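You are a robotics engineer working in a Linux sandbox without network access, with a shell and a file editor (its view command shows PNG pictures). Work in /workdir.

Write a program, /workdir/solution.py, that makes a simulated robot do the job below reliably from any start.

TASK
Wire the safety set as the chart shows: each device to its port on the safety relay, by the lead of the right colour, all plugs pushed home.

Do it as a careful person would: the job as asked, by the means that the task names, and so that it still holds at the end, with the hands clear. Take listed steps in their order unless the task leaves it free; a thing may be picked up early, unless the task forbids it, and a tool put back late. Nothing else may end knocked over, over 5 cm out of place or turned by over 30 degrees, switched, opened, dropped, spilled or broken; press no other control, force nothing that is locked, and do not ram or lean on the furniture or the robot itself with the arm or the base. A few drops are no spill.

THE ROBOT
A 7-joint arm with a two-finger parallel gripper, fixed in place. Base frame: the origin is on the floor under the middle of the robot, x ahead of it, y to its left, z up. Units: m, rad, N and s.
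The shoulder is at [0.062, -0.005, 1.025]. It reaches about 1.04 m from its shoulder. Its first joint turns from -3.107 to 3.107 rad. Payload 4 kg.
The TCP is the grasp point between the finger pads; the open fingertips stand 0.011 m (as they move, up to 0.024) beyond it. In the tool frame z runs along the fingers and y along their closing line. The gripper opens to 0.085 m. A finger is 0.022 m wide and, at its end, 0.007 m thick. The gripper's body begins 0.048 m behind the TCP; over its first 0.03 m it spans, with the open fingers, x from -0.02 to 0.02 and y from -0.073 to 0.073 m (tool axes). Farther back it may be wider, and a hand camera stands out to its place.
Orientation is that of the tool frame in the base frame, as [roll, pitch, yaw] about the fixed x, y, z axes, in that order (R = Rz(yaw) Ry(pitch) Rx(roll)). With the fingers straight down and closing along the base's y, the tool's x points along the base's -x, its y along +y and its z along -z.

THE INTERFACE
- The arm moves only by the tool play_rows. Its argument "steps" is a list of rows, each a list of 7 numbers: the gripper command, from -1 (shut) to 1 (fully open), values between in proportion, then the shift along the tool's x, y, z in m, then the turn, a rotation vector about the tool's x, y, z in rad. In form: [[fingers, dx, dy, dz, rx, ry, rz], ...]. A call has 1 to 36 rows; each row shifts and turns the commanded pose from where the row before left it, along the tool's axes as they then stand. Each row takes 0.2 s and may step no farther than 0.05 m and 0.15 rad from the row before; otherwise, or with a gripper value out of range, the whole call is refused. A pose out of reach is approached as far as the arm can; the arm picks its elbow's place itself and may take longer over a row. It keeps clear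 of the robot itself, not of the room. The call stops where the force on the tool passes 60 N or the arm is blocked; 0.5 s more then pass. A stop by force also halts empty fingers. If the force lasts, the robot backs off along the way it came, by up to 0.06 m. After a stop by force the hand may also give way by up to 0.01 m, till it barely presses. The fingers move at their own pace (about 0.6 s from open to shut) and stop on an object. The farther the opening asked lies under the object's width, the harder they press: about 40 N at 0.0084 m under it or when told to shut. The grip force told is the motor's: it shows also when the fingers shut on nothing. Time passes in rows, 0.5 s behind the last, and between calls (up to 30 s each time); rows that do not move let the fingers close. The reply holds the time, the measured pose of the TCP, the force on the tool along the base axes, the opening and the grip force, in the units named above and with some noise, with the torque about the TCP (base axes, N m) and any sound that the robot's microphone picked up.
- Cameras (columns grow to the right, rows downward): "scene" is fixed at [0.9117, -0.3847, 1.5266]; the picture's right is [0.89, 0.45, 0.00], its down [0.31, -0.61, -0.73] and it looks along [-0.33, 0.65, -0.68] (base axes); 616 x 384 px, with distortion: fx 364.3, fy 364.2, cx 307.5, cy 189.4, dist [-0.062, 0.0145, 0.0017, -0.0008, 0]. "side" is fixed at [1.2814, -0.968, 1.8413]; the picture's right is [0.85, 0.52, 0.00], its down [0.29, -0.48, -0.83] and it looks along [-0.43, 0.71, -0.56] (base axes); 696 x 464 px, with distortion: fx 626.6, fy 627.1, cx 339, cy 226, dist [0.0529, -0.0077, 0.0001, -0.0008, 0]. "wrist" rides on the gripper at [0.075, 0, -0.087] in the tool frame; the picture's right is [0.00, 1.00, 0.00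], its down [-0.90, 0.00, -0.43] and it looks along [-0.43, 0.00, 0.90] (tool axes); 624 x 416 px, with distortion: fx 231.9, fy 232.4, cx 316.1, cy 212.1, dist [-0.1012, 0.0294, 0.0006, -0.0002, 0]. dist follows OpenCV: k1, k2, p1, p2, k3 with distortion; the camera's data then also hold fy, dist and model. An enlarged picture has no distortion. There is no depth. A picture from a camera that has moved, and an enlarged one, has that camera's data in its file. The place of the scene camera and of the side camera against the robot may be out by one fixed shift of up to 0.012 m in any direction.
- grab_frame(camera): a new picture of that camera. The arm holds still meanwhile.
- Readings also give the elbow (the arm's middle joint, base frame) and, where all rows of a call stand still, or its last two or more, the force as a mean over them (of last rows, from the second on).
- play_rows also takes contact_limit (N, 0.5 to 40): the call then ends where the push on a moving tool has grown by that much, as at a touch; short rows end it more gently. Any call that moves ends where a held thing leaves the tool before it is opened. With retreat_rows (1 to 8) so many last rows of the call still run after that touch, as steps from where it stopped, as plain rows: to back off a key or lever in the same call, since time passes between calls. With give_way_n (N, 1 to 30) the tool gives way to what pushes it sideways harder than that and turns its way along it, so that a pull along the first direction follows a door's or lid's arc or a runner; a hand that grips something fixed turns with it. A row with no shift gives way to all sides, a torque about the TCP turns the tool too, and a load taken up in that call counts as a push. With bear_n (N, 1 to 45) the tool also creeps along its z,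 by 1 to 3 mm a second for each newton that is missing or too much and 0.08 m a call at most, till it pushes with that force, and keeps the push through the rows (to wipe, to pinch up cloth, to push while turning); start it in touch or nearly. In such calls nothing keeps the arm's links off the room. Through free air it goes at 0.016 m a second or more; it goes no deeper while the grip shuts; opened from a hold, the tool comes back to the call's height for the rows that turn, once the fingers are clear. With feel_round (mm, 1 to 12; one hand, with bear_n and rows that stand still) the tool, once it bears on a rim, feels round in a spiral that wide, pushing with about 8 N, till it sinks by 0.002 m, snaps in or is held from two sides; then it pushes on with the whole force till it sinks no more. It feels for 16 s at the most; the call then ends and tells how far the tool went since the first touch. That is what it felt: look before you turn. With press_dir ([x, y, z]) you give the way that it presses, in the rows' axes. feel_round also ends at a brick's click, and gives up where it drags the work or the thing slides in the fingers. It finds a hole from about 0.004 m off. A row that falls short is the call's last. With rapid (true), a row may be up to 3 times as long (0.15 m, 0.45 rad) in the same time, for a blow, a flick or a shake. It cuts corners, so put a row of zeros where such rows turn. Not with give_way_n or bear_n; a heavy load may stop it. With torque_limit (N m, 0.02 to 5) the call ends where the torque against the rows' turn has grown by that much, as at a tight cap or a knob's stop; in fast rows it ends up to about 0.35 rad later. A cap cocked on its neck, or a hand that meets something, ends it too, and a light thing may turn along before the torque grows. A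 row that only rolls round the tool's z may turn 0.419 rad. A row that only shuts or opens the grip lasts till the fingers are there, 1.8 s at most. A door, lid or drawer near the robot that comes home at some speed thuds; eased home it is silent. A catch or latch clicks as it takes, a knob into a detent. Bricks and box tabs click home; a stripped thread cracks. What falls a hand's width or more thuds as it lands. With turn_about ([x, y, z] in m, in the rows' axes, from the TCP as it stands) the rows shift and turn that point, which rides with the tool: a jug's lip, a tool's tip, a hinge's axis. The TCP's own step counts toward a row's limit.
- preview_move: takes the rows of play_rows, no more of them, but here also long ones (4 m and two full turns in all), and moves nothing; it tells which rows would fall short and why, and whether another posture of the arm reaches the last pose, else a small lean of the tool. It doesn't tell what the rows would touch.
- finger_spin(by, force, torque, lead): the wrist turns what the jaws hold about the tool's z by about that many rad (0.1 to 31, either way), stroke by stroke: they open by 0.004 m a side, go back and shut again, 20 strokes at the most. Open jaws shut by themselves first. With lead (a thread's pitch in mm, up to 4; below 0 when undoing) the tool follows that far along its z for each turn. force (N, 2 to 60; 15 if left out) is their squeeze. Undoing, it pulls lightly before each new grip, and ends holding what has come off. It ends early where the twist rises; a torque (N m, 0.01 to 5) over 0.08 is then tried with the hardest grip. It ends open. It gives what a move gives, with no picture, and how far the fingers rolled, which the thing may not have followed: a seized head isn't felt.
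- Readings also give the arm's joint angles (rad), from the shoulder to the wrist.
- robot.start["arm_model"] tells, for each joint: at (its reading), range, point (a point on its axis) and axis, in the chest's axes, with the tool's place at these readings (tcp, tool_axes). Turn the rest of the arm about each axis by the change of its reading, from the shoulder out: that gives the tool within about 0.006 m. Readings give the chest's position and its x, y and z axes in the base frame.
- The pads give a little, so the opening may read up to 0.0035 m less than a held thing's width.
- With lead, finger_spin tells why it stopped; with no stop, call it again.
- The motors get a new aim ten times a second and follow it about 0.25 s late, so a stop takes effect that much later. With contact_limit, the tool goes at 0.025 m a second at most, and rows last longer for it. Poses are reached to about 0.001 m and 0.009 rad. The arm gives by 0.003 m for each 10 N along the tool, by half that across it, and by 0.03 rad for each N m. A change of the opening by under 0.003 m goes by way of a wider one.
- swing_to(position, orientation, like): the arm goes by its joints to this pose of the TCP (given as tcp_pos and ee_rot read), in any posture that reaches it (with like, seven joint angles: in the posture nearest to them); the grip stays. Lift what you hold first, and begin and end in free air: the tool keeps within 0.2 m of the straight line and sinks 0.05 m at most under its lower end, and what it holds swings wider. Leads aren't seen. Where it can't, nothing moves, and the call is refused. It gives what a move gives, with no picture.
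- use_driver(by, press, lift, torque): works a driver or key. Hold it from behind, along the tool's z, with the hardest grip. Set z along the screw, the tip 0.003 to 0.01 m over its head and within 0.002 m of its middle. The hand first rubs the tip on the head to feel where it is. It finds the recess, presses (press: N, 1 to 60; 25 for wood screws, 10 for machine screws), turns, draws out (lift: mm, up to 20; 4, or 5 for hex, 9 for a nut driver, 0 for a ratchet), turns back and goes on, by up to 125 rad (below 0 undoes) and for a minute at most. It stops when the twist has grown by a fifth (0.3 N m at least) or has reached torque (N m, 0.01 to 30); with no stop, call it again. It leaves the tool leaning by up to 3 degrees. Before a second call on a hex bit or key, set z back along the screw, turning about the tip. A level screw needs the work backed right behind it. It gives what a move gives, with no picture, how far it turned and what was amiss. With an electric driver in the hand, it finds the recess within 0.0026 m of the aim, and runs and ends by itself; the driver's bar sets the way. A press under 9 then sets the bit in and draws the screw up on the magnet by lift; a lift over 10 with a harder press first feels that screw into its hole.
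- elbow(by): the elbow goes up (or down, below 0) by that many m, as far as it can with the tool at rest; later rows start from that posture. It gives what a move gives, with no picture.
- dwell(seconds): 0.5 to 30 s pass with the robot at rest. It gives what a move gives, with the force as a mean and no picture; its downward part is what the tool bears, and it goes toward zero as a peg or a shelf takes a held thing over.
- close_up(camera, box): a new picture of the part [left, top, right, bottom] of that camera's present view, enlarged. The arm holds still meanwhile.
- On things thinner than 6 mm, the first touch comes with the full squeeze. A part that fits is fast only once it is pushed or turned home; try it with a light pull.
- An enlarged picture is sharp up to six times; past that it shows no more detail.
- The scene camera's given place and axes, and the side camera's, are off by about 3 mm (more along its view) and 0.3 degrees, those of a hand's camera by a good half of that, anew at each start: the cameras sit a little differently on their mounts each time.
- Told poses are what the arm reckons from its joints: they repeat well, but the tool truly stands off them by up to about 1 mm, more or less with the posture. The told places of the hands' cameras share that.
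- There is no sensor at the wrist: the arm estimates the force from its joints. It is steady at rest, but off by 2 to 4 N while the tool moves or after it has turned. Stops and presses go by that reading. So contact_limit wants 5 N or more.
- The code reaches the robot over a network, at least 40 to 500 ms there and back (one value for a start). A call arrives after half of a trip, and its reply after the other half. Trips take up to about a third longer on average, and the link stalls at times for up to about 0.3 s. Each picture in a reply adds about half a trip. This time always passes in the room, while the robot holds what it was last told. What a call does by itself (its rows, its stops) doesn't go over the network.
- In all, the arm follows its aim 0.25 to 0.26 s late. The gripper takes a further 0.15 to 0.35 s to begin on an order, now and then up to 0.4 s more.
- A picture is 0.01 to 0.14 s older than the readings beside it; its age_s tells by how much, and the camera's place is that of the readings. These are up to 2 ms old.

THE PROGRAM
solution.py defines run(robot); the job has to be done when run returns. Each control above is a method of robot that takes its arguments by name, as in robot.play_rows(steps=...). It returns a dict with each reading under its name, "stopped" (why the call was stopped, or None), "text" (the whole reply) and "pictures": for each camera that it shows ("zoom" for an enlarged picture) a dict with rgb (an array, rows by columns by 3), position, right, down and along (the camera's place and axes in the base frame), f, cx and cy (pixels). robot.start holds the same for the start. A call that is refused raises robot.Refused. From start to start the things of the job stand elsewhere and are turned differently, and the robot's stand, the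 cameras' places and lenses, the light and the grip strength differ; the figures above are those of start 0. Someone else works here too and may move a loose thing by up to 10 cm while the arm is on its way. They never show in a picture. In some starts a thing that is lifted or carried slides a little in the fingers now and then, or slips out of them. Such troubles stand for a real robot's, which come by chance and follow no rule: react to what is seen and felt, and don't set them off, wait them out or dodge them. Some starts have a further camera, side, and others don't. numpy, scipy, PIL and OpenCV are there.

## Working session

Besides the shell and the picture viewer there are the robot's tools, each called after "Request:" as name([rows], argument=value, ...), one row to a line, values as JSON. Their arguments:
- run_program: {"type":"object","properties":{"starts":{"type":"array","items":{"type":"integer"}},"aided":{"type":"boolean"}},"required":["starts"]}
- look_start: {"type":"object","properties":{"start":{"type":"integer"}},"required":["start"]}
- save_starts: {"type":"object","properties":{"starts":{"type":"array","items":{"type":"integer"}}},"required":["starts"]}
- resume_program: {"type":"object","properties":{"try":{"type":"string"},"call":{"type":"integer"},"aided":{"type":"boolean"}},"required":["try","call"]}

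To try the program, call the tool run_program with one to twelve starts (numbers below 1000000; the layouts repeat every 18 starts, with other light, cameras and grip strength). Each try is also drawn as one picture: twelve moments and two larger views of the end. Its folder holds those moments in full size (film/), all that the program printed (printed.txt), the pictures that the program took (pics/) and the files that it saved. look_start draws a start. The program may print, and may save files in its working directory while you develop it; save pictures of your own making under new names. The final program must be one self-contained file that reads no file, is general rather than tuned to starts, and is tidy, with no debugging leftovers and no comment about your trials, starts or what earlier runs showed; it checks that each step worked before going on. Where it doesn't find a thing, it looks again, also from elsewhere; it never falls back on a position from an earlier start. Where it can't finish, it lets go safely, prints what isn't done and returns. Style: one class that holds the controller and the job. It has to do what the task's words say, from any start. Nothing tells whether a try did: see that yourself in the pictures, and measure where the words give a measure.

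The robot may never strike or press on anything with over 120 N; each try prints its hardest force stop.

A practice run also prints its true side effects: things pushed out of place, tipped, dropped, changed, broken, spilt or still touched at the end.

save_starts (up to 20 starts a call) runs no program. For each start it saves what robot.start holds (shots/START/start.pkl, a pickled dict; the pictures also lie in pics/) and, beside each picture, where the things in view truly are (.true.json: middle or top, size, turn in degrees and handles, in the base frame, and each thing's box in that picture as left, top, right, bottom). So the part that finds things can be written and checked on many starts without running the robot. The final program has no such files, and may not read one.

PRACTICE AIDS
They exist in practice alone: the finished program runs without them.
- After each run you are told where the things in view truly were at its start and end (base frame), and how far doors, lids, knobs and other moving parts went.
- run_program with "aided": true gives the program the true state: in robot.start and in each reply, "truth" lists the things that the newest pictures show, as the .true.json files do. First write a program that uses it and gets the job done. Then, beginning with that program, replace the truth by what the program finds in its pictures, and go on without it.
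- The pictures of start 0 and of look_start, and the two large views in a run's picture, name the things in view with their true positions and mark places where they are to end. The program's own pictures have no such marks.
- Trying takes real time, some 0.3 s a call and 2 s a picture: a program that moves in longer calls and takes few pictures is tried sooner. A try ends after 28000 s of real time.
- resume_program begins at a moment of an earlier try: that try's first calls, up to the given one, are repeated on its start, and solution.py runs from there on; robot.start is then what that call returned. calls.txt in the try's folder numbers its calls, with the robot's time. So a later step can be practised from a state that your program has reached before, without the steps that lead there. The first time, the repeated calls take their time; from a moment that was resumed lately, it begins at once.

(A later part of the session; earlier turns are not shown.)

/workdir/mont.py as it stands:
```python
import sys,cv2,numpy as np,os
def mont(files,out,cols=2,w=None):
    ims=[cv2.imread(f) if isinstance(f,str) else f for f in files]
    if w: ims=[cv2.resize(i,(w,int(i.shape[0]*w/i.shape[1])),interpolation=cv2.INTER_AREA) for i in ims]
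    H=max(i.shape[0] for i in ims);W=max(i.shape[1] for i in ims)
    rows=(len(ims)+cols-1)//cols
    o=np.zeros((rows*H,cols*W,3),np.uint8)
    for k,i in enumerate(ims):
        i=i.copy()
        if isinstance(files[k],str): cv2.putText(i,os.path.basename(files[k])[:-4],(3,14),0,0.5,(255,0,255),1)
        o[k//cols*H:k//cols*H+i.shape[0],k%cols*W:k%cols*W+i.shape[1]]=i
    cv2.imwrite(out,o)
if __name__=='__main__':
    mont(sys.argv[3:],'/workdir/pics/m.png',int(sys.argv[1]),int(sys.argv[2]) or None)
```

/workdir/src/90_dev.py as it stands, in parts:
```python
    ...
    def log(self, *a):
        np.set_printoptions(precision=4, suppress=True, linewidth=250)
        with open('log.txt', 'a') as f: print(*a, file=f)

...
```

```bash
cd /workdir && cat src/66_wire.py src/95_job.py src/90_dev.py; cat lg.py
```

```text
    # ------------------------------------------------------------ laying a lead out

    def lift_clear(self):
        """Lifts the held lead straight up till it hangs free, and carries it round the rack's end to the front."""
        here = self.present_pose()
        x, y = here[:2] - max(0.0, self.distance(here) - 0.78) * heading(self.bearing(here))[:2]
        way = [here + [0, 0, max(0.0, SAFE_Z - here[2]), 0, 0, 0], np.array([max(x, -0.14), y, HANG_Z, *here[3:]])]
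        if x > -0.05:
            y = y if x < -0.02 else max(y, 0.33) if y > 0 else min(y, -0.40)
            way += [np.array([x, y, HANG_Z, *here[3:]]), np.array([LANDING_X, y, HANG_Z, *here[3:]])]
        return self.go(*way, gently=True) and self.holds_any()

    def lay_out(self, finish, yaw, end=None):
        """Lets the hanging lead's end down and draws it towards yaw up to the finish, so that it trails and lies still.

        The fingers then go on to the pose end, or down to the bench.
        """
        drop = LEAD_DROP - abs(self.hold.tail)
        foot = self.pose([*finish[:2], 0.0], yaw + np.pi * (self.hold.tail < 0), self.hold.tilt)
        way = [foot + [*drop * (along - 1) * heading(yaw)[:2], drop * height, 0, 0, 0] for along, height in LAYING_PATH]
        above = np.array([*way[0][:2], HANG_Z, *way[0][3:]])
        return (self.go(np.array([min(above[0], LANDING_X), *above[1:]]), above, way[0], step=0.045, gently=True, still=3)
                and self.go(*way[1:], foot + [0, 0, 0.05, 0, 0, 0] if end is None else end, step=0.025, gently=True))

    def let_go(self, colour):
        """Opens the fingers, just above the bench if they hold something there, and rises."""
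        here = self.present_pose()
        if not self.holds_any():
            self.log('  lost', self.reading["t"], here[:3])  # DEV
            self.note(colour, [here])
        else:
            self.slide([0, 0, 0.03 - here[2]], step=0.005, contact_limit=8)
        self.set_fingers(PLUG_OPENING)
        self.slide([0, 0, 0.05], step=0.02)

    def park(self, colour):
        """Lays the held lead down where there is room for it, drawn out and in easy reach."""
        if self.holds_any() and self.lift_clear():
            nearness, heights, options = self.nearness(colour), height_map(self.solids(), 0.05), []
            lengths = np.linspace(abs(self.hold.tail) - LEAD_DROP - 0.08, 0.08, 30)[:, None]
            for y in np.arange(-0.52, 0.47, 0.03):
                for yaw in np.linspace(0.5, 1.5, 9) * np.pi:
                    end = self.pose([LANDING_X, y, 0.05], yaw)
                    strip = end[:3] + lengths * heading(yaw)
                    if self.reaches(end) and not map_at(heights, strip).any() and BENCH[2] + 0.08 < strip[0, 1] < BENCH[3] - 0.08:
                        near = map_at(nearness, strip)
                        options.append((near.max() + near.mean() + 0.3 * abs(y - self.tool()[0][1]) + self.distance(strip[0]), end, yaw, strip))
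            _, end, yaw, strip = min(options, key=lambda option: option[0])
            self.log('park', self.reading["t"], colour, end[:2], round(yaw, 2), round(_, 2))  # DEV
            self.note(colour, strip[6:])
            self.lay_out(end, yaw)
        self.let_go(colour)

    def best_landing(self, colour):
        """The way to start on a lead that leaves its free plug the most room: (cost, x, socket's y, side)."""
        nearness, options = self.nearness(colour), []
        for first, second in (self.sockets[colour], self.sockets[colour][::-1]):
            side = np.sign(second - first)
            for x in LANDING_X + np.arange(-0.04, 0.011, 0.01):
                near = map_at(nearness, [[x, first + side * (LAID_LENGTH + beyond)] for beyond in np.arange(-0.03, 0.17, 0.01)])
                cost = 0.7 * near[:7].max() + 0.3 * near.max() + 3 * abs(x - LANDING_X) + 0.2 * self.landings[first]
                options.append((cost, x, first, side))
        return min(options)

    # ------------------------------------------------------------ plugging in

    def plug_pose(self, place):
        """The tool pose that holds the plug at a place, level and pointing at the rack."""
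        depth, tilt, _ = self.hold
        return self.pose(place - depth * heading(0.0, tilt - np.pi / 2), 0.0, tilt)

    def sight_socket(self, colour, y):
        """The pose of the plug in the fingers (None if it isn't made out) and the place of the socket, from one picture."""
        (position, axes), (depth, tilt, _) = self.tool(), self.hold
        guess = np.array([*position + depth * axes[:, 2], self.present_pose()[3], np.arcsin(-axes[2, 0]) - tilt])
        view = self.look_closely([guess[:3] + [-0.035, 0, 0], guess[:3] + [0.062, 0, 0]])
        plug, fit = None, 0.55
        for shift in (0.0, 0.004, -0.004, 0.008, -0.008, 0.012):
            found = fit_plug(view, colour, guess + [shift, 0, 0, 0, 0], np.array([0.01, 0.003, 0.008, 0.03, 0.15]), held=True)
            plug, fit = max((plug, fit), found, key=lambda option: option[1])
            if fit > 0.9:
                break
        socket, pixel = np.array([0.0, y, SOCKET_Z]), find_socket(view, y, 0.004)
        if pixel is not None:
            socket = (socket + on_plane(view, pixel, socket, heading(0))) / 2
        self.log('  held', self.dumps, None if plug is None else np.round((plug - guess) * 1000, 1), round(fit, 2), 'socket', pixel is not None and np.round((socket - [0, y, SOCKET_Z]) * 2000, 1))  # DEV
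        return plug, socket

    def plug_in(self, colour, y):
        """Pushes the held plug home in the socket at y and lets go of it; returns False if it is still to be let go."""
        for dither in (0.0, 0.001, -0.001):
            self.go(self.plug_pose([-PIN_END - 0.016, y, SOCKET_Z]), step=0.015)
            plug, socket = self.sight_socket(colour, y) if self.holds_plug() else (None, None)
            if plug is None:
                return False
            position, axes = self.tool()
            level = Rotation.from_euler("zy", [-plug[3], plug[4]]).as_matrix()
            home = socket + [-NUT_END, 0, dither] + level @ (position - plug[:3]), level @ axes
            hand = home[0] + hand_points(2 * PLUG_RADIUS) @ home[1].T
            if abs(plug[4]) > 0.3 or np.any(hand[:, 2] < map_at(height_map(self.solids(), 0.002), hand)):
                return False
            if not all(self.play([(home[0] - [PIN_END - NUT_END + 0.004, 0, 0], home[1])]) for _ in range(2)):
                return False
            self.slide([PIN_END - NUT_END + 0.010, 0, 0], step=0.002, contact_limit=22)
            short = home[0][0] - self.tool()[0][0]
            self.log('  push', colour, y, 'short', round(short * 1000, 1), 'snap' in self.reading["text"])  # DEV
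            if short < 0.0025 and self.holds_plug():
                self.set_fingers(SOCKET_OPENING)
                self.slide([0, 0, LOW_Z - self.tool()[0][2]], step=0.01)
                self.inspect(self.look_closely([[-0.06, y, SOCKET_Z], [0.015, y, SOCKET_Z]]), colour, y)
                if not self.is_home(y):
                    self.inspect(self.look_at_face(y), colour, y)
                return True
            self.slide([short - 0.02, 0, 0], step=0.004)
        return False

    def inspect(self, view, colour, y):
        """Notes how far the plug of that colour stands out of the socket at y, or that it isn't there."""
        home = np.array([-NUT_END, y, SOCKET_Z, 0.0, 0.0])
        plug, fit = max((fit_plug(view, colour, home - [out, 0, 0, 0, 0], np.array([0.01, 0.002, 0.0005, 0.05, 0.03]), held=True)
                         for out in (0.0, 0.006)), key=lambda found: found[1])
        self.log('  inspect', self.dumps, colour, y, np.round((plug - home) * 1000, 1), round(fit, 2))  # DEV
        self.seated.pop(y, None)
        if fit > 0.5:
            self.seated[y] = home[0] - plug[0]

    def pull_out(self, y):
        """Takes hold of the plug in the socket at y and draws it out."""
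        pose = self.pose([-NUT_END - self.seated[y], y, SOCKET_Z + HOLD_DEPTH], 0.0)
        self.opening, self.hold = SOCKET_OPENING, Hold(HOLD_DEPTH, 0.0, 0.0)
        self.log('pull out', self.reading["t"], y)  # DEV
        if self.travel(pose + [0, 0, 0.03, 0, 0, 0]) and self.go(pose, step=0.005, contact_limit=10):
            self.set_fingers(0.0)
            if self.holds_plug() and self.slide([-0.025, 0, 0], step=0.004):
                del self.seated[y]
                return True
        self.set_fingers(SOCKET_OPENING)
        return False

    # ------------------------------------------------------------ the job

    def connect_first(self, colour):
        """Lays the held lead out along the rack and plugs its held end in; parks it if that fails."""
        _, x, y, side = self.best_landing(colour)
        if self.holds_plug() and self.lift_clear():
            self.log('first', self.reading["t"], colour, round(x, 2), y, side, round(_, 2))  # DEV
            self.landings[y] += 1
            self.note(colour, [[-0.04, y], [x, y], [x, y + side * LAID_LENGTH]])
            if self.lay_out([x, y], -side * np.pi / 2, self.plug_pose([-0.06, y, 0.078])) and self.plug_in(colour, y):
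                return
        self.park(colour)

    def connect_second(self, colour):
        """Plugs in the held end of a lead whose other end is in; lays it beside the rack if that fails."""
        first, second = sorted(self.sockets[colour], key=lambda y: y not in self.seated)
        self.log('second', self.reading["t"], colour, second)  # DEV
        x, y, _, *turn = self.present_pose()
        way = [np.array([at, y, LOW_Z, *turn]) for at in (x, min(x, -0.06))]
        if self.go(*way, self.plug_pose([-0.06, second, 0.078]), step=0.015) and self.plug_in(colour, second):
            self.note(colour, [[x, y] for x in (0.0, -ARCH_DEPTH) for y in (first, second)])
            return
        if self.holds_any():
            side = np.sign(second - first)
            x, y, _, *turn = self.present_pose()
            end = self.pose([LANDING_X, first + side * (LAID_LENGTH - 0.02), LOW_Z], side * np.pi / 2, self.hold.tilt)
            self.go(np.array([min(x, -0.05), y, LOW_Z, *turn]), end, end - [0, 0, 0.045, 0, 0, 0], step=0.015)
        self.let_go(colour)

    def advance(self, colour):
        """Takes hold of a lead and tries to bring one more of its plugs home."""
        filled = self.filled(colour)
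        loose = [y for y in filled if not self.is_home(y)]
        grip = None if loose else self.find_grip(colour)
        self.log('grip', self.reading["t"], colour, bool(grip))  # DEV
        if self.pick(colour, grip) if grip else filled and self.pull_out((loose + filled)[0]):
            self.bad_grips.clear()
            (self.connect_second if self.filled(colour) else self.connect_first)(colour)
        self.speeds = {}

    def urge(self, colour):
        """How much there is to be said for going on with a lead now."""
        turns = -5 * (self.setbacks[colour] // 3)
        if self.filled(colour):
            return turns + 2
        # A lead that lies before the rack, or has no room to spare beyond the others' sockets, comes early.
        port, device = self.sockets[colour]
        early = (abs(self.place(colour)[1]) < 0.18) - 10 * (abs(port + np.sign(device - port) * LAID_LENGTH) - 0.25)
        # Lifting a lead may set one that it touches sliding, and that had better be the nearer of the two.
        nearness = nearness_map([self.maps.get(colour, blank_map())])
        stirs = any(nearness[self.maps[other] > 0].max() > 0.5 and self.distance(self.place(other)) > self.distance(self.place(colour))
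                    for other in self.sockets if other in self.maps and not self.filled(other))
        return turns + early - 0.5 * stirs - self.best_landing(colour)[0]

    def plugs_home(self, colour):
        return sum(map(self.is_home, self.sockets[colour]))

    def unfinished(self):
        return [colour for colour in self.sockets if self.plugs_home(colour) < 2]

    def inspect_all(self):
        self.travel(self.pose([-0.03, 0.0, 0.2], 0.0))
        self.opening = FULL_OPENING
        for middle in (0.177, 0.0, -0.21):
            view = self.look_at_face(middle)
            for colour, sockets in self.sockets.items():
                for y in sockets:
                    if abs(y - middle) < 0.08:
                        self.inspect(view, colour, y)

    def wire_up(self):
        """Works on the leads till a last look shows every plug home."""
        self.opening, self.maps = PLUG_OPENING, {}
        for spot in SEARCH_SPOTS[:3]:
            self.look_over(spot)
        for _ in range(MOST_STEPS):
            self.truth()  # DEV
            colour = self.sliding_lead() or max(self.unfinished(), key=self.urge)
            self.log('STEP', self.reading["t"], colour, {c: round(self.urge(c), 2) for c in self.unfinished()} if 0 else '')  # DEV
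            before = self.plugs_home(colour)
            self.advance(colour)
            self.setbacks[colour] += self.plugs_home(colour) <= before
            if not self.unfinished():
                self.inspect_all()
                if not self.unfinished():
                    return

    def run(self):
        try:
            self.find_rack()
            self.calibrate()
            self.sockets = self.find_wiring()
            self.wire_up()
        except (RuntimeError, self.robot.Refused) as error:
            print("Stopped:", error)
        except BaseException as error:  # DEV
            import traceback; self.log(traceback.format_exc()[-900:])  # DEV
            return print("dev stop", repr(error)[:80], self.unfinished())  # DEV
        self.set_fingers(PLUG_OPENING)
        self.slide([0, 0, max(0.0, SAFE_Z - self.tool()[0][2])])
        self.truth()  # DEV
        self.log('END', self.reading["t"], self.unfinished(), dict(self.setbacks))  # DEV
        if not self.sockets:
            print("Nothing is wired.")
        elif self.unfinished():
            print("Not wired:", ", ".join(self.unfinished()))
        else:
            print("All leads are wired and pushed home.")


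def run(robot):
    Wiring(robot).run()

    dumps = 0
    def dump(self, view, tag=''):
        import pickle
        self.dumps += 1
        v = dict(view, rgb=np.clip(view['rgb'] * 240, 0, 255).astype(np.uint8), origin=self.origin, frame=self.axes, shoulder=self.shoulder(), t=self.reading['t'], seated=dict(self.seated), chart=self.chart)
        v['rgb'] = cv2.imencode('.png', v['rgb'])[1]
        pickle.dump(v, open(f'v{self.dumps:03d}.pkl', 'wb'))

    def trace(self, aim=None):
        import pickle
        L = self.reading
        if L['t'] > DEV_LIMIT: raise KeyboardInterrupt('dev limit')
        p, R = self.tool()
        extra = [l[:170] for l in L['text'].split('\n') if l.split(':')[0] not in ('t', 'truth', 'tcp_pos', 'ee_rot', 'force', 'ft_torque', 'finger_gap', 'grip_force', 'joint angles', 'elbow', 'chest position', 'chest axes', "joints allow a turn about the tool's z of", 'mean force')]
        self.log('  .', self.dumps, L['t'], np.round(p, 4), 'err', None if aim is None else np.round(1000 * (p - aim), 1), 'ang', np.round(self.present_pose()[3:], 3), 'F', np.round(np.array(L['force']) @ self.axes, 1), 'gap', L['finger_gap'], 'J', np.round(L['joint angles'], 1), *extra)
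        with open('states.pkl', 'ab') as f:
            pickle.dump((L['t'], {k: (tuple(v) if k == 'hold' else v) for k, v in self.__dict__.items() if k not in ('robot', 'start', 'lens', 'reading', 'face_views', 'in_sight', 'maps')}), f)
        if not hasattr(self, 'saved'):
            self.saved = True
            pickle.dump(dict(self.start), open('start.pkl', 'wb'))

    def log(self, *a):
        np.set_printoptions(precision=4, suppress=True, linewidth=250)
        with open('log.txt', 'a') as f: print(*a, file=f)

    def truth(self):
        if not self.start.get('truth'): return
        reply = self.robot.grab_frame(camera='scene')
        self.view(reply['pictures']['scene'], 'scene')
        T = reply.get('truth') or []
        T = T['things'] if isinstance(T, dict) else T
        self.log('T', self.dumps, self.reading['t'], *[t['name'][0] + '%.2f,%.2f' % tuple(((np.array(t['centre']) - self.origin) @ self.axes)[:2]) for t in T if t['name'].endswith(' plug')])
# compact log: python3 lg.py RUN START [t0 t1] [-v]
import sys,re
run,st=int(sys.argv[1]),int(sys.argv[2]); a=[x for x in sys.argv[3:] if x[0]!='-']; t0,t1=(float(a[0]),float(a[1])) if a else (0,1e9)
v='-v' in sys.argv; T='-t' in sys.argv; t=0; out=''
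for l in open(f'runs/{run:03d}_start{st}/log.txt'):
    l=re.sub(r' +',' ',l.rstrip()).replace('np.float64','').replace('array','')
    m=re.match(r' \. \d+ ([\d.]+)',l)
    if m:
        t=float(m[1])
        if t0<=t<=t1:
            if v: out+='\n'+re.sub(r' J \[.*?\]| stops so far: \d+','',l)[:200]
            elif re.search('out of reach|blocked|left the|slip|thud|pop|force on',l): out+=' !!%d '%t+re.sub(r'.* J \[.*?\]| stops so far: \d+','',l)[:90]
        continue
    if not (t0<=t<=t1) or t<70: continue
    if l.startswith('STEP'): out+='\n%d %s:'%(t,l.split()[2])
    elif l.startswith('T '): out+=('\n   '+l if T else '')
    elif l.startswith('watch'): out+=(' slide#'+l.split()[1]+re.sub(r'[ (){}\']','',l[l.index('{'):]) if '{' in l else '')
    elif l.startswith('pick'): p=l.replace('[',' ').replace(']',' ').split(); out+=' pick(%.2f,%.2f,%.1f o%s t%s%s)'%(float(p[3]),float(p[4]),float(p[6]),p[7][3:],p[8],' cable'+p[10] if float(p[10]) else '')
    elif l.startswith('grip'): out+='' if 'True' in l else ' NOGRIP'
    elif l.startswith(' fit'): out+=' #'+l.split()[1]+('' if float(l.split()[-1])>.8 else ' fit'+l.split()[-1])
    elif l.startswith(' held'):
        f=float(re.search(r'(\S+) socket',l)[1]); out+='' if f>.8 and not v else ' held#'+l[6:l.index(' socket')]
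    elif l.startswith(' push'): p=l.split(); out+=' push'+p[4]+('' if p[5]=='True' else '(no snap)')
    elif l.startswith(' inspect'):
        p=l.replace('[',' ').replace(']',' ').split(); out+='' if float(p[-1])>.7 and abs(float(p[4]))<1.2 else ' insp#%s %s %s out%s fit%s'%(p[1],p[2],p[3],p[4],p[-1])
    elif l.startswith(('first','second','park','pull')): p=l.split(); out+=' '+p[0]+'('+' '.join(p[3:])+')'
    else: out+=' '+l.strip()[:100]
print(out)
```

```bash
cd /workdir && python3 lg.py 22 20 0 930; cat > jl.py <<'E'
# joint log: python3 jl.py RUN START [every]
import sys,re,numpy as np
run,st=int(sys.argv[1]),int(sys.argv[2]); ev=float(sys.argv[3]) if len(sys.argv)>3 else 0
rows=[]
for l in open(f'runs/{run:03d}_start{st}/log.txt'):
    m=re.match(r'\s+\. \d+ ([\d.]+) \[(.*?)\].* ang \[(.*?)\].* J \[(.*?)\]',l)
    if m: rows.append([float(m[1]),*map(float,m[2].split()),*map(float,m[3].split()),*map(float,m[4].split())])
R=np.array(rows)
np.set_printoptions(precision=2,suppress=True,linewidth=200)
if ev:
    t0,t1=(float(sys.argv[4]),float(sys.argv[5])) if len(sys.argv)>4 else (0,1e9)
    last=-1e9
    for r in R:
        if t0<=r[0]<=t1 and r[0]-last>=ev: print('%6.0f'%r[0],r[1:4],r[4:7],r[7:]); last=r[0]
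K=R[R[:,0]>70]
print(st,'min',K[:,7:].min(0),'max',K[:,7:].max(0))
E
for s in 20 22 23 24 25 28 32 34; do python3 jl.py 22 $s; done
```

```text
 !!50  stopped in row 10: the force on the tool changed by as much as was asked; the commanded p rack 22 [ 0.4 0.8 -0. ] -0.0006 mount [-0.6 0.9 -0.5] [0.2 0.1 0.1 0. 0.2 0.2 0.2 0.1 0.1 0.1 0.2 0. [[0.0, 0.0, 0.77, 0.0, 0.0], [0.0, 0.0, 0.0, 0.0, 0.92], [1.0, 0.0, 0.0, 0.0, 0.0], [0.0, 1.0, 0.0,  [[0.5, 0.98, 0.65, 0.55, 0.51], [0.78, 0.54, 0.51, 0.99, 0.41], [0.99, 0.45, 0.61, 0.66, 0.35], [0.6 [[0.79, 0.52, 0.54, 0.39, 0.44], [0.59, 0.78, 0.44, 0.36, 0.39], [0.52, 0.4, 0.78, 0.39, 0.42], [0.3 chart [0.1415 0.0131 0.0306] 0.9150424599647522 [0.1422 0.0144 0.0274] [('yellow', 0.036, 0.212), ('
133 orange: pick(-0.11,0.20,1.6 o28 t0.0) #32 first(-0.1 -0.21 1.0 0.0) push-0.8
217 orange: NOGRIP pull(-0.21) !!237  heard: pop first(-0.12 0.0 -1.0 0.06) push-0.9
292 orange: pick(-0.15,-0.31,-1.5 o28 t0.0) #55 second(-0.21) push-1.2
355 red: pick(0.17,0.31,0.1 o28 t0.0) #67 first(-0.1 -0.142 1.0 0.0) push-0.8
427 red: NOGRIP pull(-0.142) !!448  heard: pop first(-0.1 -0.142 1.0 0.2) push-0.5
498 red: NOGRIP pull(-0.142) !!519  heard: pop first(-0.14 0.072 -1.0 0.39) push-1.0
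567 red: pick(-0.15,-0.24,-1.7 o28 t0.0) #95 second(-0.142) push-0.5
625 blue: pick(-0.03,0.39,-0.0 o28 t0.0) #105 first(-0.1 -0.036 1.0 0.0) push-1.2
684 blue: NOGRIP pull(-0.036) !!705  heard: pop first(-0.1 -0.036 1.0 0.2) push-1.0
745 blue: NOGRIP pull(-0.036) !!766  heard: pop first(-0.1 -0.036 1.0 0.4) push-1.3
806 blue: NOGRIP pull(-0.036) !!826  heard: pop first(-0.1 -0.036 1.0 0.6) push-1.2 insp#128 blue -0.036 out1.2 fit1.0
866 yellow: pick(0.26,-0.32,-0.0 o28 t0.3) #134 first(-0.13 0.036 1.0 0.09) !!908  out of reach, approached as far as the arm can: row 5 (row 5: joint 1, 3, 5 at its end (1 park([-0.1 -0.52] 4.71 1.81) !!921  out of reach, approached as far as the arm can: row 9 (row 9: joint 1, 5 at its end (1 is !!925  out of reach, approached as far as the arm can: row 14 (row 14: joint 1, 5 at its end (1  !!927  heard: thud
20 min [-3.1 -0.5 -3.1  0.3 -3.1 -1.9 -2.4] max [ 0.4  1.4 -0.3  2.3 -1.9 -0.3  2.1]
22 min [-1.6  0.1 -1.6  0.3 -3.1 -2.  -2.5] max [ 0.6  1.5 -0.3  2.3 -1.9 -0.1  2.3]
23 min [-1.6  0.1 -1.6  0.4 -3.  -1.9 -2.5] max [ 0.8  1.4 -0.1  2.3 -1.5 -0.2  2. ]
24 min [-0.3  0.6 -1.4  0.3 -2.6 -2.  -2.4] max [ 1.5  1.5 -0.5  1.9 -1.5 -0.6  2.1]
25 min [-0.4  0.4 -1.5  0.3 -2.9 -2.  -2.4] max [ 1.5  1.4 -0.4  2.1 -1.5 -0.4  2.3]
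28 min [-0.2  0.5 -1.6  0.3 -2.8 -2.  -2.4] max [ 1.5  1.5 -0.4  1.9 -1.6 -0.5  2.2]
32 min [-0.5  0.3 -1.9  0.3 -3.  -2.  -2.4] max [ 1.4  1.3 -0.4  2.2 -1.7 -0.3  2.2]
34 min [-0.7  0.3 -1.5  0.3 -3.  -2.  -2.4] max [ 1.4  1.5 -0.3  2.2 -1.9 -0.3  2.9]
```

```bash
cd /workdir && for s in 22 23 24 25 28 32 34; do echo "== $s"; python3 lg.py 22 $s; done
```

```text
== 22
 !!45  stopped in row 13: the force on the tool changed by as much as was asked; the commanded p
100 orange: pick(-0.08,0.21,1.7 o28 t0.0) #28 first(-0.1 0.0 -1.0 0.0) push-0.1
163 orange: pick(-0.12,-0.31,-1.4 o28 t0.0) #38 second(-0.21) push-0.6
217 red: pick(0.10,0.32,0.3 o28 t0.0) #50 first(-0.1 -0.142 1.0 0.0) push-0.4
279 red: NOGRIP pull(-0.142) !!296  heard: pop first(-0.1 -0.142 1.0 0.2) !!323  stopped in row 10: the force on the tool changed by as much as was asked; the commanded p push11.2(no snap) push-0.5
349 red: pick(-0.10,0.12,1.2 o28 t0.0) #70 second(0.072) push-0.1
404 blue: pick(0.05,0.35,-0.4 o28 t0.0) #82 first(-0.1 -0.036 1.0 0.0) push-0.3
461 blue: pick(-0.09,0.23,1.3 o28 t0.0) #90 second(0.142) push-0.5
509 yellow: pick(0.17,-0.40,-0.3 o28 t0.1) #100 first(-0.1 0.036 1.0 0.0) push-0.1
565 yellow: NOGRIP pull(0.036) !!585  heard: pop first(-0.1 0.036 1.0 0.2) push-0.2
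622 yellow: NOGRIP pull(0.036) !!641  heard: pop first(-0.1 0.036 1.0 0.4) push-0.4
678 yellow: NOGRIP pull(0.036) !!697  heard: pop first(-0.1 0.036 1.0 0.6) push-0.3
734 green: pick(0.16,-0.48,0.1 o28 t0.3) #129 first(-0.1 -0.072 -1.0 0.0) push2.6(no snap) push0.2
792 green: NOGRIP pull(-0.072) !!808  heard: pop first(-0.1 -0.072 -1.0 0.2) push-0.5
840 green: pick(-0.12,-0.33,-1.4 o28 t0.0) #141 second(-0.278) push-0.8
874 yellow: NOGRIP pull(0.036) !!892  heard: pop first(-0.1 0.036 1.0 0.8) push-0.5
924 yellow: NOGRIP pull(0.036) !!940  heard: pop first(-0.1 0.036 1.0 1.0) push-0.7
971 yellow: NOGRIP pull(0.036) !!986  heard: pop first(-0.1 0.212 -1.0 1.0) push-0.6
1018 yellow: NOGRIP pull(0.212) !!1034  heard: pop first(-0.1 0.212 -1.0 1.2) push0.3
1065 yellow: pick(-0.17,-0.11,-1.8 o22 t0.0) #167 second(0.036) push-0.1 END 1123.0 [] {'orange': np.int64(0), 'red': np.int64(1), 'blue': np.int64(0), 'yellow': np.int64(7)
== 23
 !!46  stopped in row 10: the force on the tool changed by as much as was asked; the commanded p
106 orange: pick(-0.11,-0.18,-1.5 o28 t0.0) #30 first(-0.1 -0.21 1.0 0.0) push-0.6
169 orange: pick(-0.12,0.10,1.3 o28 t0.0) #40 second(0.0) push-0.5
224 red: pick(0.07,0.35,-0.4 o28 t0.0) #52 first(-0.1 -0.142 1.0 0.0) push-0.5
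295 red: NOGRIP pull(-0.142) !!312  heard: pop first(-0.1 -0.142 1.0 0.2) push-0.6
362 red: pick(-0.13,0.17,1.6 o28 t0.0) #75 second(0.072) push-0.4
419 blue: pick(0.18,0.46,0.7 o28 t0.3) #87 first(-0.1 -0.036 1.0 0.0) push-0.6
484 blue: NOGRIP pull(-0.036) !!503  heard: pop first(-0.1 -0.036 1.0 0.2) push-0.5
544 blue: NOGRIP pull(-0.036) !!563  heard: pop first(-0.1 -0.036 1.0 0.4) push-0.7
604 blue: NOGRIP pull(-0.036) !!621  heard: pop first(-0.1 -0.036 1.0 0.6) push-0.7
662 yellow: pick(0.18,-0.26,0.4 o28 t0.0) #124 first(-0.13 0.036 1.0 0.09) push-0.5
720 yellow: NOGRIP pull(0.036) !!739  heard: pop first(-0.1 0.036 1.0 0.2) push-0.4
775 yellow: pick(-0.16,0.35,1.9 o28 t0.0) #139 second(0.212) push-0.7
823 green: pick(0.01,-0.45,-0.6 o28 t0.0) #147 first(-0.1 -0.072 -1.0 0.0) push-0.7
871 green: pick(-0.07,-0.33,-1.0 o28 t0.0) #153 second(-0.278) push-1.0
905 blue: NOGRIP pull(-0.036) !!921  heard: pop first(-0.14 -0.036 1.0 0.94) push-0.5
952 blue: NOGRIP pull(-0.036) !!969  heard: pop first(-0.1 0.142 -1.0 1.0) push-0.5
1000 blue: NOGRIP pull(0.142) !!1016  heard: pop first(-0.14 -0.036 1.0 1.14) push-0.5
1047 blue: pick(-0.19,0.22,1.8 o28 t0.0) #174 second(0.142) push-0.6 insp#178 yellow 0.036 out1.2 fit0.95 insp#178 green -0.072 out1.4 fit0.92 END 1105.5 [] {'orange': np.int64(0), 'red': np.int64(1), 'blue': np.int64(6), 'yellow': np.int64(1)
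== 24
 !!37  stopped in row 14: the force on the tool changed by as much as was asked; the commanded p
100 red: pick(-0.09,0.33,0.7 o28 t0.0) #30 first(-0.09 -0.142 1.0 0.29) push-0.4
175 red: NOGRIP pull(-0.142) !!193  heard: pop first(-0.09 0.072 -1.0 0.23) push-0.3
246 red: NOGRIP pull(0.072) !!264  heard: pop first(-0.09 -0.142 1.0 0.38) push-0.1
317 red: NOGRIP pull(-0.142) !!335  heard: pop first(-0.09 0.072 -1.0 0.43) push-0.3
388 orange: pick(-0.15,0.17,1.8 o28 t0.0) #83 first(-0.1 0.0 -1.0 0.29) push-0.1
456 orange: pick(-0.12,-0.31,-1.4 o28 t0.0) #95 second(-0.21) push-0.3
506 blue: pick(-0.01,0.39,0.2 o28 t0.1) #105 first(-0.1 -0.036 1.0 0.0) !!553  stopped in row 12: the force on the tool changed by as much as was asked; the commanded p push2.4(no snap) insp#107 blue -0.036 out-5.2 fit1.0 insp#108 blue -0.036 out-4.7 fit0.97
568 blue: NOGRIP pull(-0.036) first(-0.1 -0.036 1.0 0.2) push-0.7
623 blue: pick(-0.10,0.23,1.3 o28 t0.0) #123 second(0.142) push-0.5
671 yellow: pick(0.15,-0.44,-0.4 o28 t0.4) #133 first(-0.1 0.036 1.0 0.0) push0.5
727 yellow: NOGRIP pull(0.036) !!746  heard: pop first(-0.1 0.036 1.0 0.2) push-0.5
783 yellow: NOGRIP pull(0.036) !!802  heard: pop first(-0.1 0.036 1.0 0.4) push-0.6
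839 yellow: pick(-0.09,0.29,1.3 o28 t0.0) #155 second(0.212) push-0.2
883 green: pick(-0.10,-0.45,5.8 o22 t0.0 cable0.075) park([-0.1 -0.52] 3.53 0.96)
930 green: pick(-0.09,-0.61,-1.6 o28 t0.2) #169 first(-0.1 -0.072 -1.0 0.0) push1.7(no snap) insp#171 green -0.072 out-6.2 fit0.9 insp#172 green -0.072 out-5.8 fit0.98
983 green: NOGRIP pull(-0.072) first(-0.1 -0.072 -1.0 0.2) push-0.8
1026 green: pick(-0.15,-0.39,-1.5 o28 t0.0) #179 second(-0.278) push-0.8
1063 red: pick(-0.07,-0.14,-0.9 o28 t0.0) #185 second(-0.142) push-0.4 insp#189 green -0.072 out1.2 fit0.9 END 1116.1 [] {'red': np.int64(3), 'orange': np.int64(0), 'blue': np.int64(1), 'yellow': np.int64(2)
== 25
 !!38  stopped in row 13: the force on the tool changed by as much as was asked; the commanded p
94 orange: pick(-0.15,0.21,1.9 o28 t0.0) #28 first(-0.1 0.0 -1.0 0.09) push0.2
163 orange: pick(-0.22,-0.28,-1.9 o28 t0.0) #40 second(-0.21) push0.4
217 red: pick(-0.04,0.32,-3.0 o22 t0.0 cable-0.077) park([-0.1 0.44] 1.57 0.76)
283 red: slide#57red:[0.002,-0.0015] pick(-0.07,0.41,1.0 o38 t0.0 cable0.073) park([-0.1 0.44] 1.57 0.82)
336 red: pick(-0.09,0.15,-1.5 o28 t0.0) #66 first(-0.1 -0.142 1.0 0.0) push-0.3
401 red: NOGRIP pull(-0.142) !!419  heard: pop first(-0.1 -0.142 1.0 0.2) push-0.3
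464 blue: pick(0.18,0.28,-0.2 o28 t0.2) #85 first(-0.1 -0.036 1.0 0.0) push-0.4
523 blue: NOGRIP pull(-0.036) !!542  heard: pop first(-0.1 -0.036 1.0 0.2) push-0.0
579 blue: pick(-0.05,0.20,0.9 o28 t0.3) #100 fit0.75 second(0.142) push-0.5
622 yellow: pick(0.15,-0.39,-0.0 o28 t0.4) #108 first(-0.1 0.036 1.0 0.0) push2.7(no snap) push-1.4
689 yellow: NOGRIP pull(0.036) !!709  heard: pop first(-0.1 0.036 1.0 0.2) push0.2
748 yellow: pick(-0.15,0.35,1.7 o28 t0.0) #124 second(0.212) push0.6
798 green: pick(-0.02,-0.48,0.6 o28 t0.0) #132 first(-0.1 -0.072 -1.0 0.0) push-0.6
847 green: NOGRIP pull(-0.072) !!864  heard: pop first(-0.1 -0.072 -1.0 0.2) push-0.1
897 green: pick(-0.08,-0.34,-1.3 o28 t0.0) #143 second(-0.278) push-0.4
933 red: NOGRIP pull(-0.142) !!950  heard: pop first(-0.1 0.072 -1.0 1.0) push-0.4
982 red: pick(-0.14,-0.25,-1.7 o28 t0.0) #154 second(-0.142) push-0.0 END 1041.7 [] {'orange': np.int64(0), 'red': np.int64(4), 'blue': np.int64(1), 'yellow': np.int64(1)
== 28
 !!37  stopped in row 12: the force on the tool changed by as much as was asked; the commanded p
92 orange: pick(-0.11,-0.28,-1.6 o28 t0.0) #28 first(-0.1 -0.21 1.0 0.3) push-0.4
154 orange: pick(-0.14,0.10,1.4 o28 t0.0) #38 second(0.0) push0.1
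204 red: pick(-0.07,0.26,0.2 o22 t0.0 cable0.075) park([-0.1 0.44] 1.57 0.84) slide#51red:[-0.0016,-0.0047]
248 red: pick(-0.16,0.34,2.8 o38 t0.0 cable0.075) missed
278 red: pick(-0.22,0.37,-3.0 o28 t0.0) #60 first(-0.1 -0.142 1.0 0.0) push-0.5
353 red: pick(-0.06,0.13,1.3 o28 t0.3) #70 second(0.072) push-0.4
401 blue: pick(0.01,0.32,5.3 o22 t0.0 cable0.163) park([-0.1 0.44] 1.57 0.55) slide#83blue:[-0.0016,-0.0063]
451 blue: pick(-0.10,0.18,1.5 o38 t0.0 cable0.064) park([-0.1 0.41] 2.75 0.98)
499 blue: pick(-0.07,0.41,-0.5 o28 t0.0) #92 first(-0.1 -0.036 1.0 0.0) push-1.1
554 blue: pick(-0.15,0.15,1.6 o28 t0.0) #100 second(0.142) push-0.7
599 yellow: pick(0.01,-0.41,0.1 o28 t0.0) #108 first(-0.1 0.036 1.0 0.0) push-0.5
654 yellow: NOGRIP pull(0.036) !!673  heard: pop first(-0.1 0.036 1.0 0.2) push-0.3
710 yellow: pick(-0.10,0.30,1.3 o28 t0.0) #123 second(0.212) push-0.4
755 green: pick(0.03,-0.48,0.1 o28 t0.0) #131 first(-0.1 -0.072 -1.0 0.0) push-0.3
803 green: NOGRIP pull(-0.072) !!818  heard: pop first(-0.1 -0.072 -1.0 0.2) push-0.7
849 green: pick(-0.08,-0.34,-1.2 o28 t0.0) #142 second(-0.278) push-0.1 insp#146 blue -0.036 out1.2 fit0.86 END 903.1 [] {'orange': np.int64(0), 'red': np.int64(2), 'blue': np.int64(2), 'yellow': np.int64(1),
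== 32
 !!36  stopped in row 13: the force on the tool changed by as much as was asked; the commanded p
88 red: pick(-0.06,0.33,0.6 o28 t0.0) #28 first(-0.09 -0.142 1.0 0.03) push-0.6
152 red: pick(-0.09,0.17,1.5 o28 t0.0) #40 second(0.072) push-0.6
206 blue: pick(0.02,0.40,-0.5 o28 t0.0) #52 first(-0.1 -0.036 1.0 0.0) push-1.0
265 blue: NOGRIP pull(-0.036) !!282  heard: pop first(-0.1 -0.036 1.0 0.2) push-0.8
322 blue: pick(-0.10,0.24,1.4 o28 t0.0) #71 second(0.142) push-1.1
367 orange: pick(-0.11,0.08,1.1 o14 t0.3 cable-0.134) park([-0.1 0.41] 2.75 0.88) !!403  stopped in row 5: the force on the tool changed by as much as was asked; the commanded po
418 orange: pick(-0.08,0.25,-1.2 o28 t0.0) #89 first(-0.14 0.0 -1.0 0.76) held#90 [ 6.9 0.7 -2. 10.3 101.5] 0.79 push1.9(no snap) insp#91 orange 0.0 out-3.6 fit0.89 insp#92 orange 0.0 out-3.2 fit0.97
480 orange: NOGRIP pull(0.0) first(-0.14 0.0 -1.0 0.96) push-0.0
528 orange: pick(-0.17,-0.21,-1.8 o28 t0.0) #103 second(-0.21) push-0.7
569 yellow: pick(0.05,-0.40,0.1 o28 t0.0) #111 first(-0.1 0.036 1.0 0.0) push-0.2
622 yellow: NOGRIP pull(0.036) !!640  heard: pop first(-0.1 0.036 1.0 0.2) push-0.7
676 yellow: NOGRIP pull(0.036) !!694  heard: pop first(-0.1 0.036 1.0 0.4) push-0.4
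730 yellow: pick(-0.08,0.29,1.2 o28 t0.0) #133 second(0.212) push-0.4
773 green: pick(-0.07,-0.45,0.3 o28 t0.0) #141 first(-0.1 -0.072 -1.0 0.0) push-0.5
817 green: NOGRIP pull(-0.072) !!832  heard: pop first(-0.1 -0.072 -1.0 0.2) push-0.4
862 green: NOGRIP pull(-0.072) !!876  heard: pop first(-0.1 -0.072 -1.0 0.4) push-0.4
907 green: NOGRIP pull(-0.072) !!922  heard: pop first(-0.1 -0.072 -1.0 0.6) push-0.3
952 green: NOGRIP pull(-0.072) !!966  heard: pop first(-0.1 -0.072 -1.0 0.8) push-0.4
996 green: NOGRIP pull(-0.072) !!1011  heard: pop first(-0.1 -0.278 1.0 1.0) push-0.7
1042 green: NOGRIP pull(-0.278) !!1056  heard: pop first(-0.1 -0.072 -1.0 1.0) push-0.5
1086 green: pick(-0.10,-0.36,-1.3 o28 t0.0) #177 second(-0.278) push-0.2 insp#180 blue 0.142 out1.2 fit0.95 insp#181 green -0.072 out1.2 fit0.86 END 1137.8 [] {'red': np.int64(0), 'blue': np.int64(1), 'orange': np.int64(2), 'yellow': np.int64(2)
== 34
 !!35  stopped in row 13: the force on the tool changed by as much as was asked; the commanded p
91 orange: pick(-0.14,-0.20,-1.9 o28 t0.0) #30 first(-0.1 -0.21 1.0 0.3) push-0.3
159 orange: NOGRIP pull(-0.21) !!177  heard: pop first(-0.1 -0.21 1.0 0.47) push-0.1
223 orange: NOGRIP pull(-0.21) !!240  heard: pop first(-0.1 -0.21 1.0 0.69) push-0.5
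285 orange: pick(-0.11,0.10,1.3 o28 t0.0) #66 second(0.0) push-0.8
338 red: pick(0.04,0.35,0.5 o22 t0.0 cable0.075) park([-0.1 0.29] 3.53 1.08)
402 red: slide#87red:[0.0013,0.0013] pick(0.10,0.36,0.7 o38 t0.0 cable0.074) park([-0.1 0.29] 3.53 1.07)
468 red: pick(0.13,0.39,1.3 o28 t0.1) #98 first(-0.14 -0.142 1.0 0.21) push-0.4
541 red: pick(-0.09,0.11,0.7 o28 t0.0) #110 second(0.072) push-0.6
589 blue: pick(0.06,0.42,0.5 o28 t0.0) #122 first(-0.1 -0.036 1.0 0.0) push-0.6
648 blue: pick(-0.10,0.21,1.3 o28 t0.0) #132 second(0.142) push-0.5
694 yellow: pick(-0.07,-0.34,0.5 o28 t0.0) #142 first(-0.1 0.036 1.0 0.0) push-0.5 slide#147green:[0.0053,-0.0029]
748 green: pick(0.17,-0.56,5.8 o38 t0.6 cable0.097) park([-0.1 0.41] 2.75 1.06)
794 yellow: NOGRIP pull(0.036) !!811  heard: pop first(-0.13 0.036 1.0 0.31) push-0.3
846 yellow: NOGRIP pull(0.036) !!862  heard: pop first(-0.14 0.036 1.0 0.52) push-0.4
898 yellow: NOGRIP pull(0.036) !!914  heard: pop first(-0.14 0.036 1.0 0.72) push-0.7
949 green: pick(0.13,0.35,0.3 o28 t0.0) #175 first(-0.1 -0.072 -1.0 0.0) push-0.5
997 green: NOGRIP pull(-0.072) !!1013  heard: pop first(-0.1 -0.072 -1.0 0.2) push-0.5
1044 green: NOGRIP pull(-0.072) !!1060  heard: pop first(-0.1 -0.072 -1.0 0.4) push-0.9
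1092 yellow: pick(-0.10,0.35,1.4 o28 t0.0) #191 second(0.212) push-0.2
1127 green: NOGRIP pull(-0.072) !!1142  heard: pop first(-0.1 -0.072 -1.0 0.6) push-0.2
1174 green: pick(-0.19,-0.15,1.3 o28 t0.0) not there 202 None
1186 green: pick(-0.18,-0.05,0.5 o28 t0.0) #206 second(-0.278) push-0.6 insp#209 blue 0.142 out0.6 fit0.6 END 1238.0 [] {'orange': np.int64(2), 'red': np.int64(2), 'blue': np.int64(0), 'yellow': np.int64(3)
```

```bash
cd /workdir; ls runs | tail -20; cat e1.py; cat dv.py
```

```text
020_start13
020_start15
020_start3
020_start9
021_start20
021_start22
021_start23
021_start24
021_start25
021_start28
021_start32
021_start34
022_start20
022_start22
022_start23
022_start24
022_start25
022_start28
022_start32
022_start34
def experiment(w):
    def watch(c, n, tag):
        for _ in range(n):
            w.reading = w.robot.dwell(seconds=2.5); w.watch(c, tag=tag)
    c = 'green'
    maps = w.look_over([0.0, -0.48])
    part, pose, opening = next(w.cable_grips(maps, c))
    w.watch(c, tag='before')
    w.opening = opening
    w.travel(pose + [0, 0, 0.02, 0, 0, 0])
    watch(c, 2, 'hover')
    w.pick(c, part, pose, opening)
    watch(c, 2, 'gripped')
    w.set_fingers(opening); w.slide([0, 0, 0.1])
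    watch(c, 4, 'released')
    c = 'yellow'
    maps = w.look_over([-0.02, -0.37])
    g = w.plug_grips(maps, c)[0]
    w.watch(c, tag='before')
    w.pick(c, *g)
    w.slide([0, 0, 0.02]); w.slide([0, 0, -0.019])
    w.set_fingers(g[2]); w.slide([0, 0, 0.1])
    watch(c, 4, 'released')
    w.travel(w.pose([-0.1, 0.2, 0.3], 0.0))
    watch(c, 2, 'away'); watch('green', 2, 'away')
import pickle, glob, os, sys, cv2, numpy as np
np.set_printoptions(precision=4, suppress=True, linewidth=200)
from solution import *
from mont import mont
def rd(n): return '/workdir/runs/%03d_start%d' % n if isinstance(n, tuple) else glob.glob(f'/workdir/runs/{n:03d}_*')[0]
def lv(run, k):
    v = pickle.load(open(f'{rd(run)}/v{k:03d}.pkl', 'rb'))
    v['rgb'] = cv2.imdecode(v['rgb'], 1).astype(np.float32) / 240
    return v
def bgr(im, text=None):
    im = np.ascontiguousarray(np.clip(im[..., ::-1] * 255, 0, 255).astype(np.uint8))
    if text is not None: cv2.putText(im, str(text), (3, 14), 0, 0.5, (255, 0, 255), 1)
    return im
def show(ims, cols=3, w=None): mont(ims, '/workdir/pics/m.png', cols, w)
def draw_fit(v,pose,text=None):
    import solution
    im=bgr(v['rgb'],text)
    for L in project(v,plug_edges(pose,v['eye'])):
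        cv2.polylines(im,[np.round(np.nan_to_num(L)*8).astype(np.int32)],False,(0,255,0),1,cv2.LINE_AA,3)
    f,c,m=solution.DBG
    for p,k in zip(f.reshape(-1,2),c.ravel()):
        if np.isfinite(p).all(): cv2.circle(im,tuple(np.round(p).astype(int).tolist()),1,(255,0,255) if k else (255,255,0),-1)
    return im
COL=dict(red=(0,0,255),orange=(0,140,255),yellow=(0,230,230),green=(0,180,0),blue=(255,80,0))
def draw_map(v,solids,text=None,cable=True):
    im=bgr(sample(v,bench_points(0.006))*0.7+0.2)
    maps=lead_maps(v,solids)
    px=lambda p:tuple(np.round(cells(p)[::-1]).astype(int).tolist())
    for c,m in maps.items():
        im[m>0]=COL[c]
    for c,m in maps.items():
        for p in find_plugs(m): cv2.arrowedLine(im,px(p[:3]-.014*heading(p[3])),px(p[:3]+.036*heading(p[3])),(0,0,0),2)
        if cable:
          for p in find_cable(m): cv2.line(im,px(p[:3]-.004*heading(p[3]+1.57)),px(p[:3]+.004*heading(p[3]+1.57)),(0,0,0),1)
    im=np.ascontiguousarray(im[::-1,::-1])
    if text is not None: cv2.putText(im, str(text), (3, 24), 0, 0.8, (255, 0, 255), 2)
    return im
if __name__ == '__main__':
    run = eval(sys.argv[1]); show([bgr(lv(run, int(k))['rgb'], k) for k in sys.argv[4:]], int(sys.argv[2]), int(sys.argv[3]) or None)
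```

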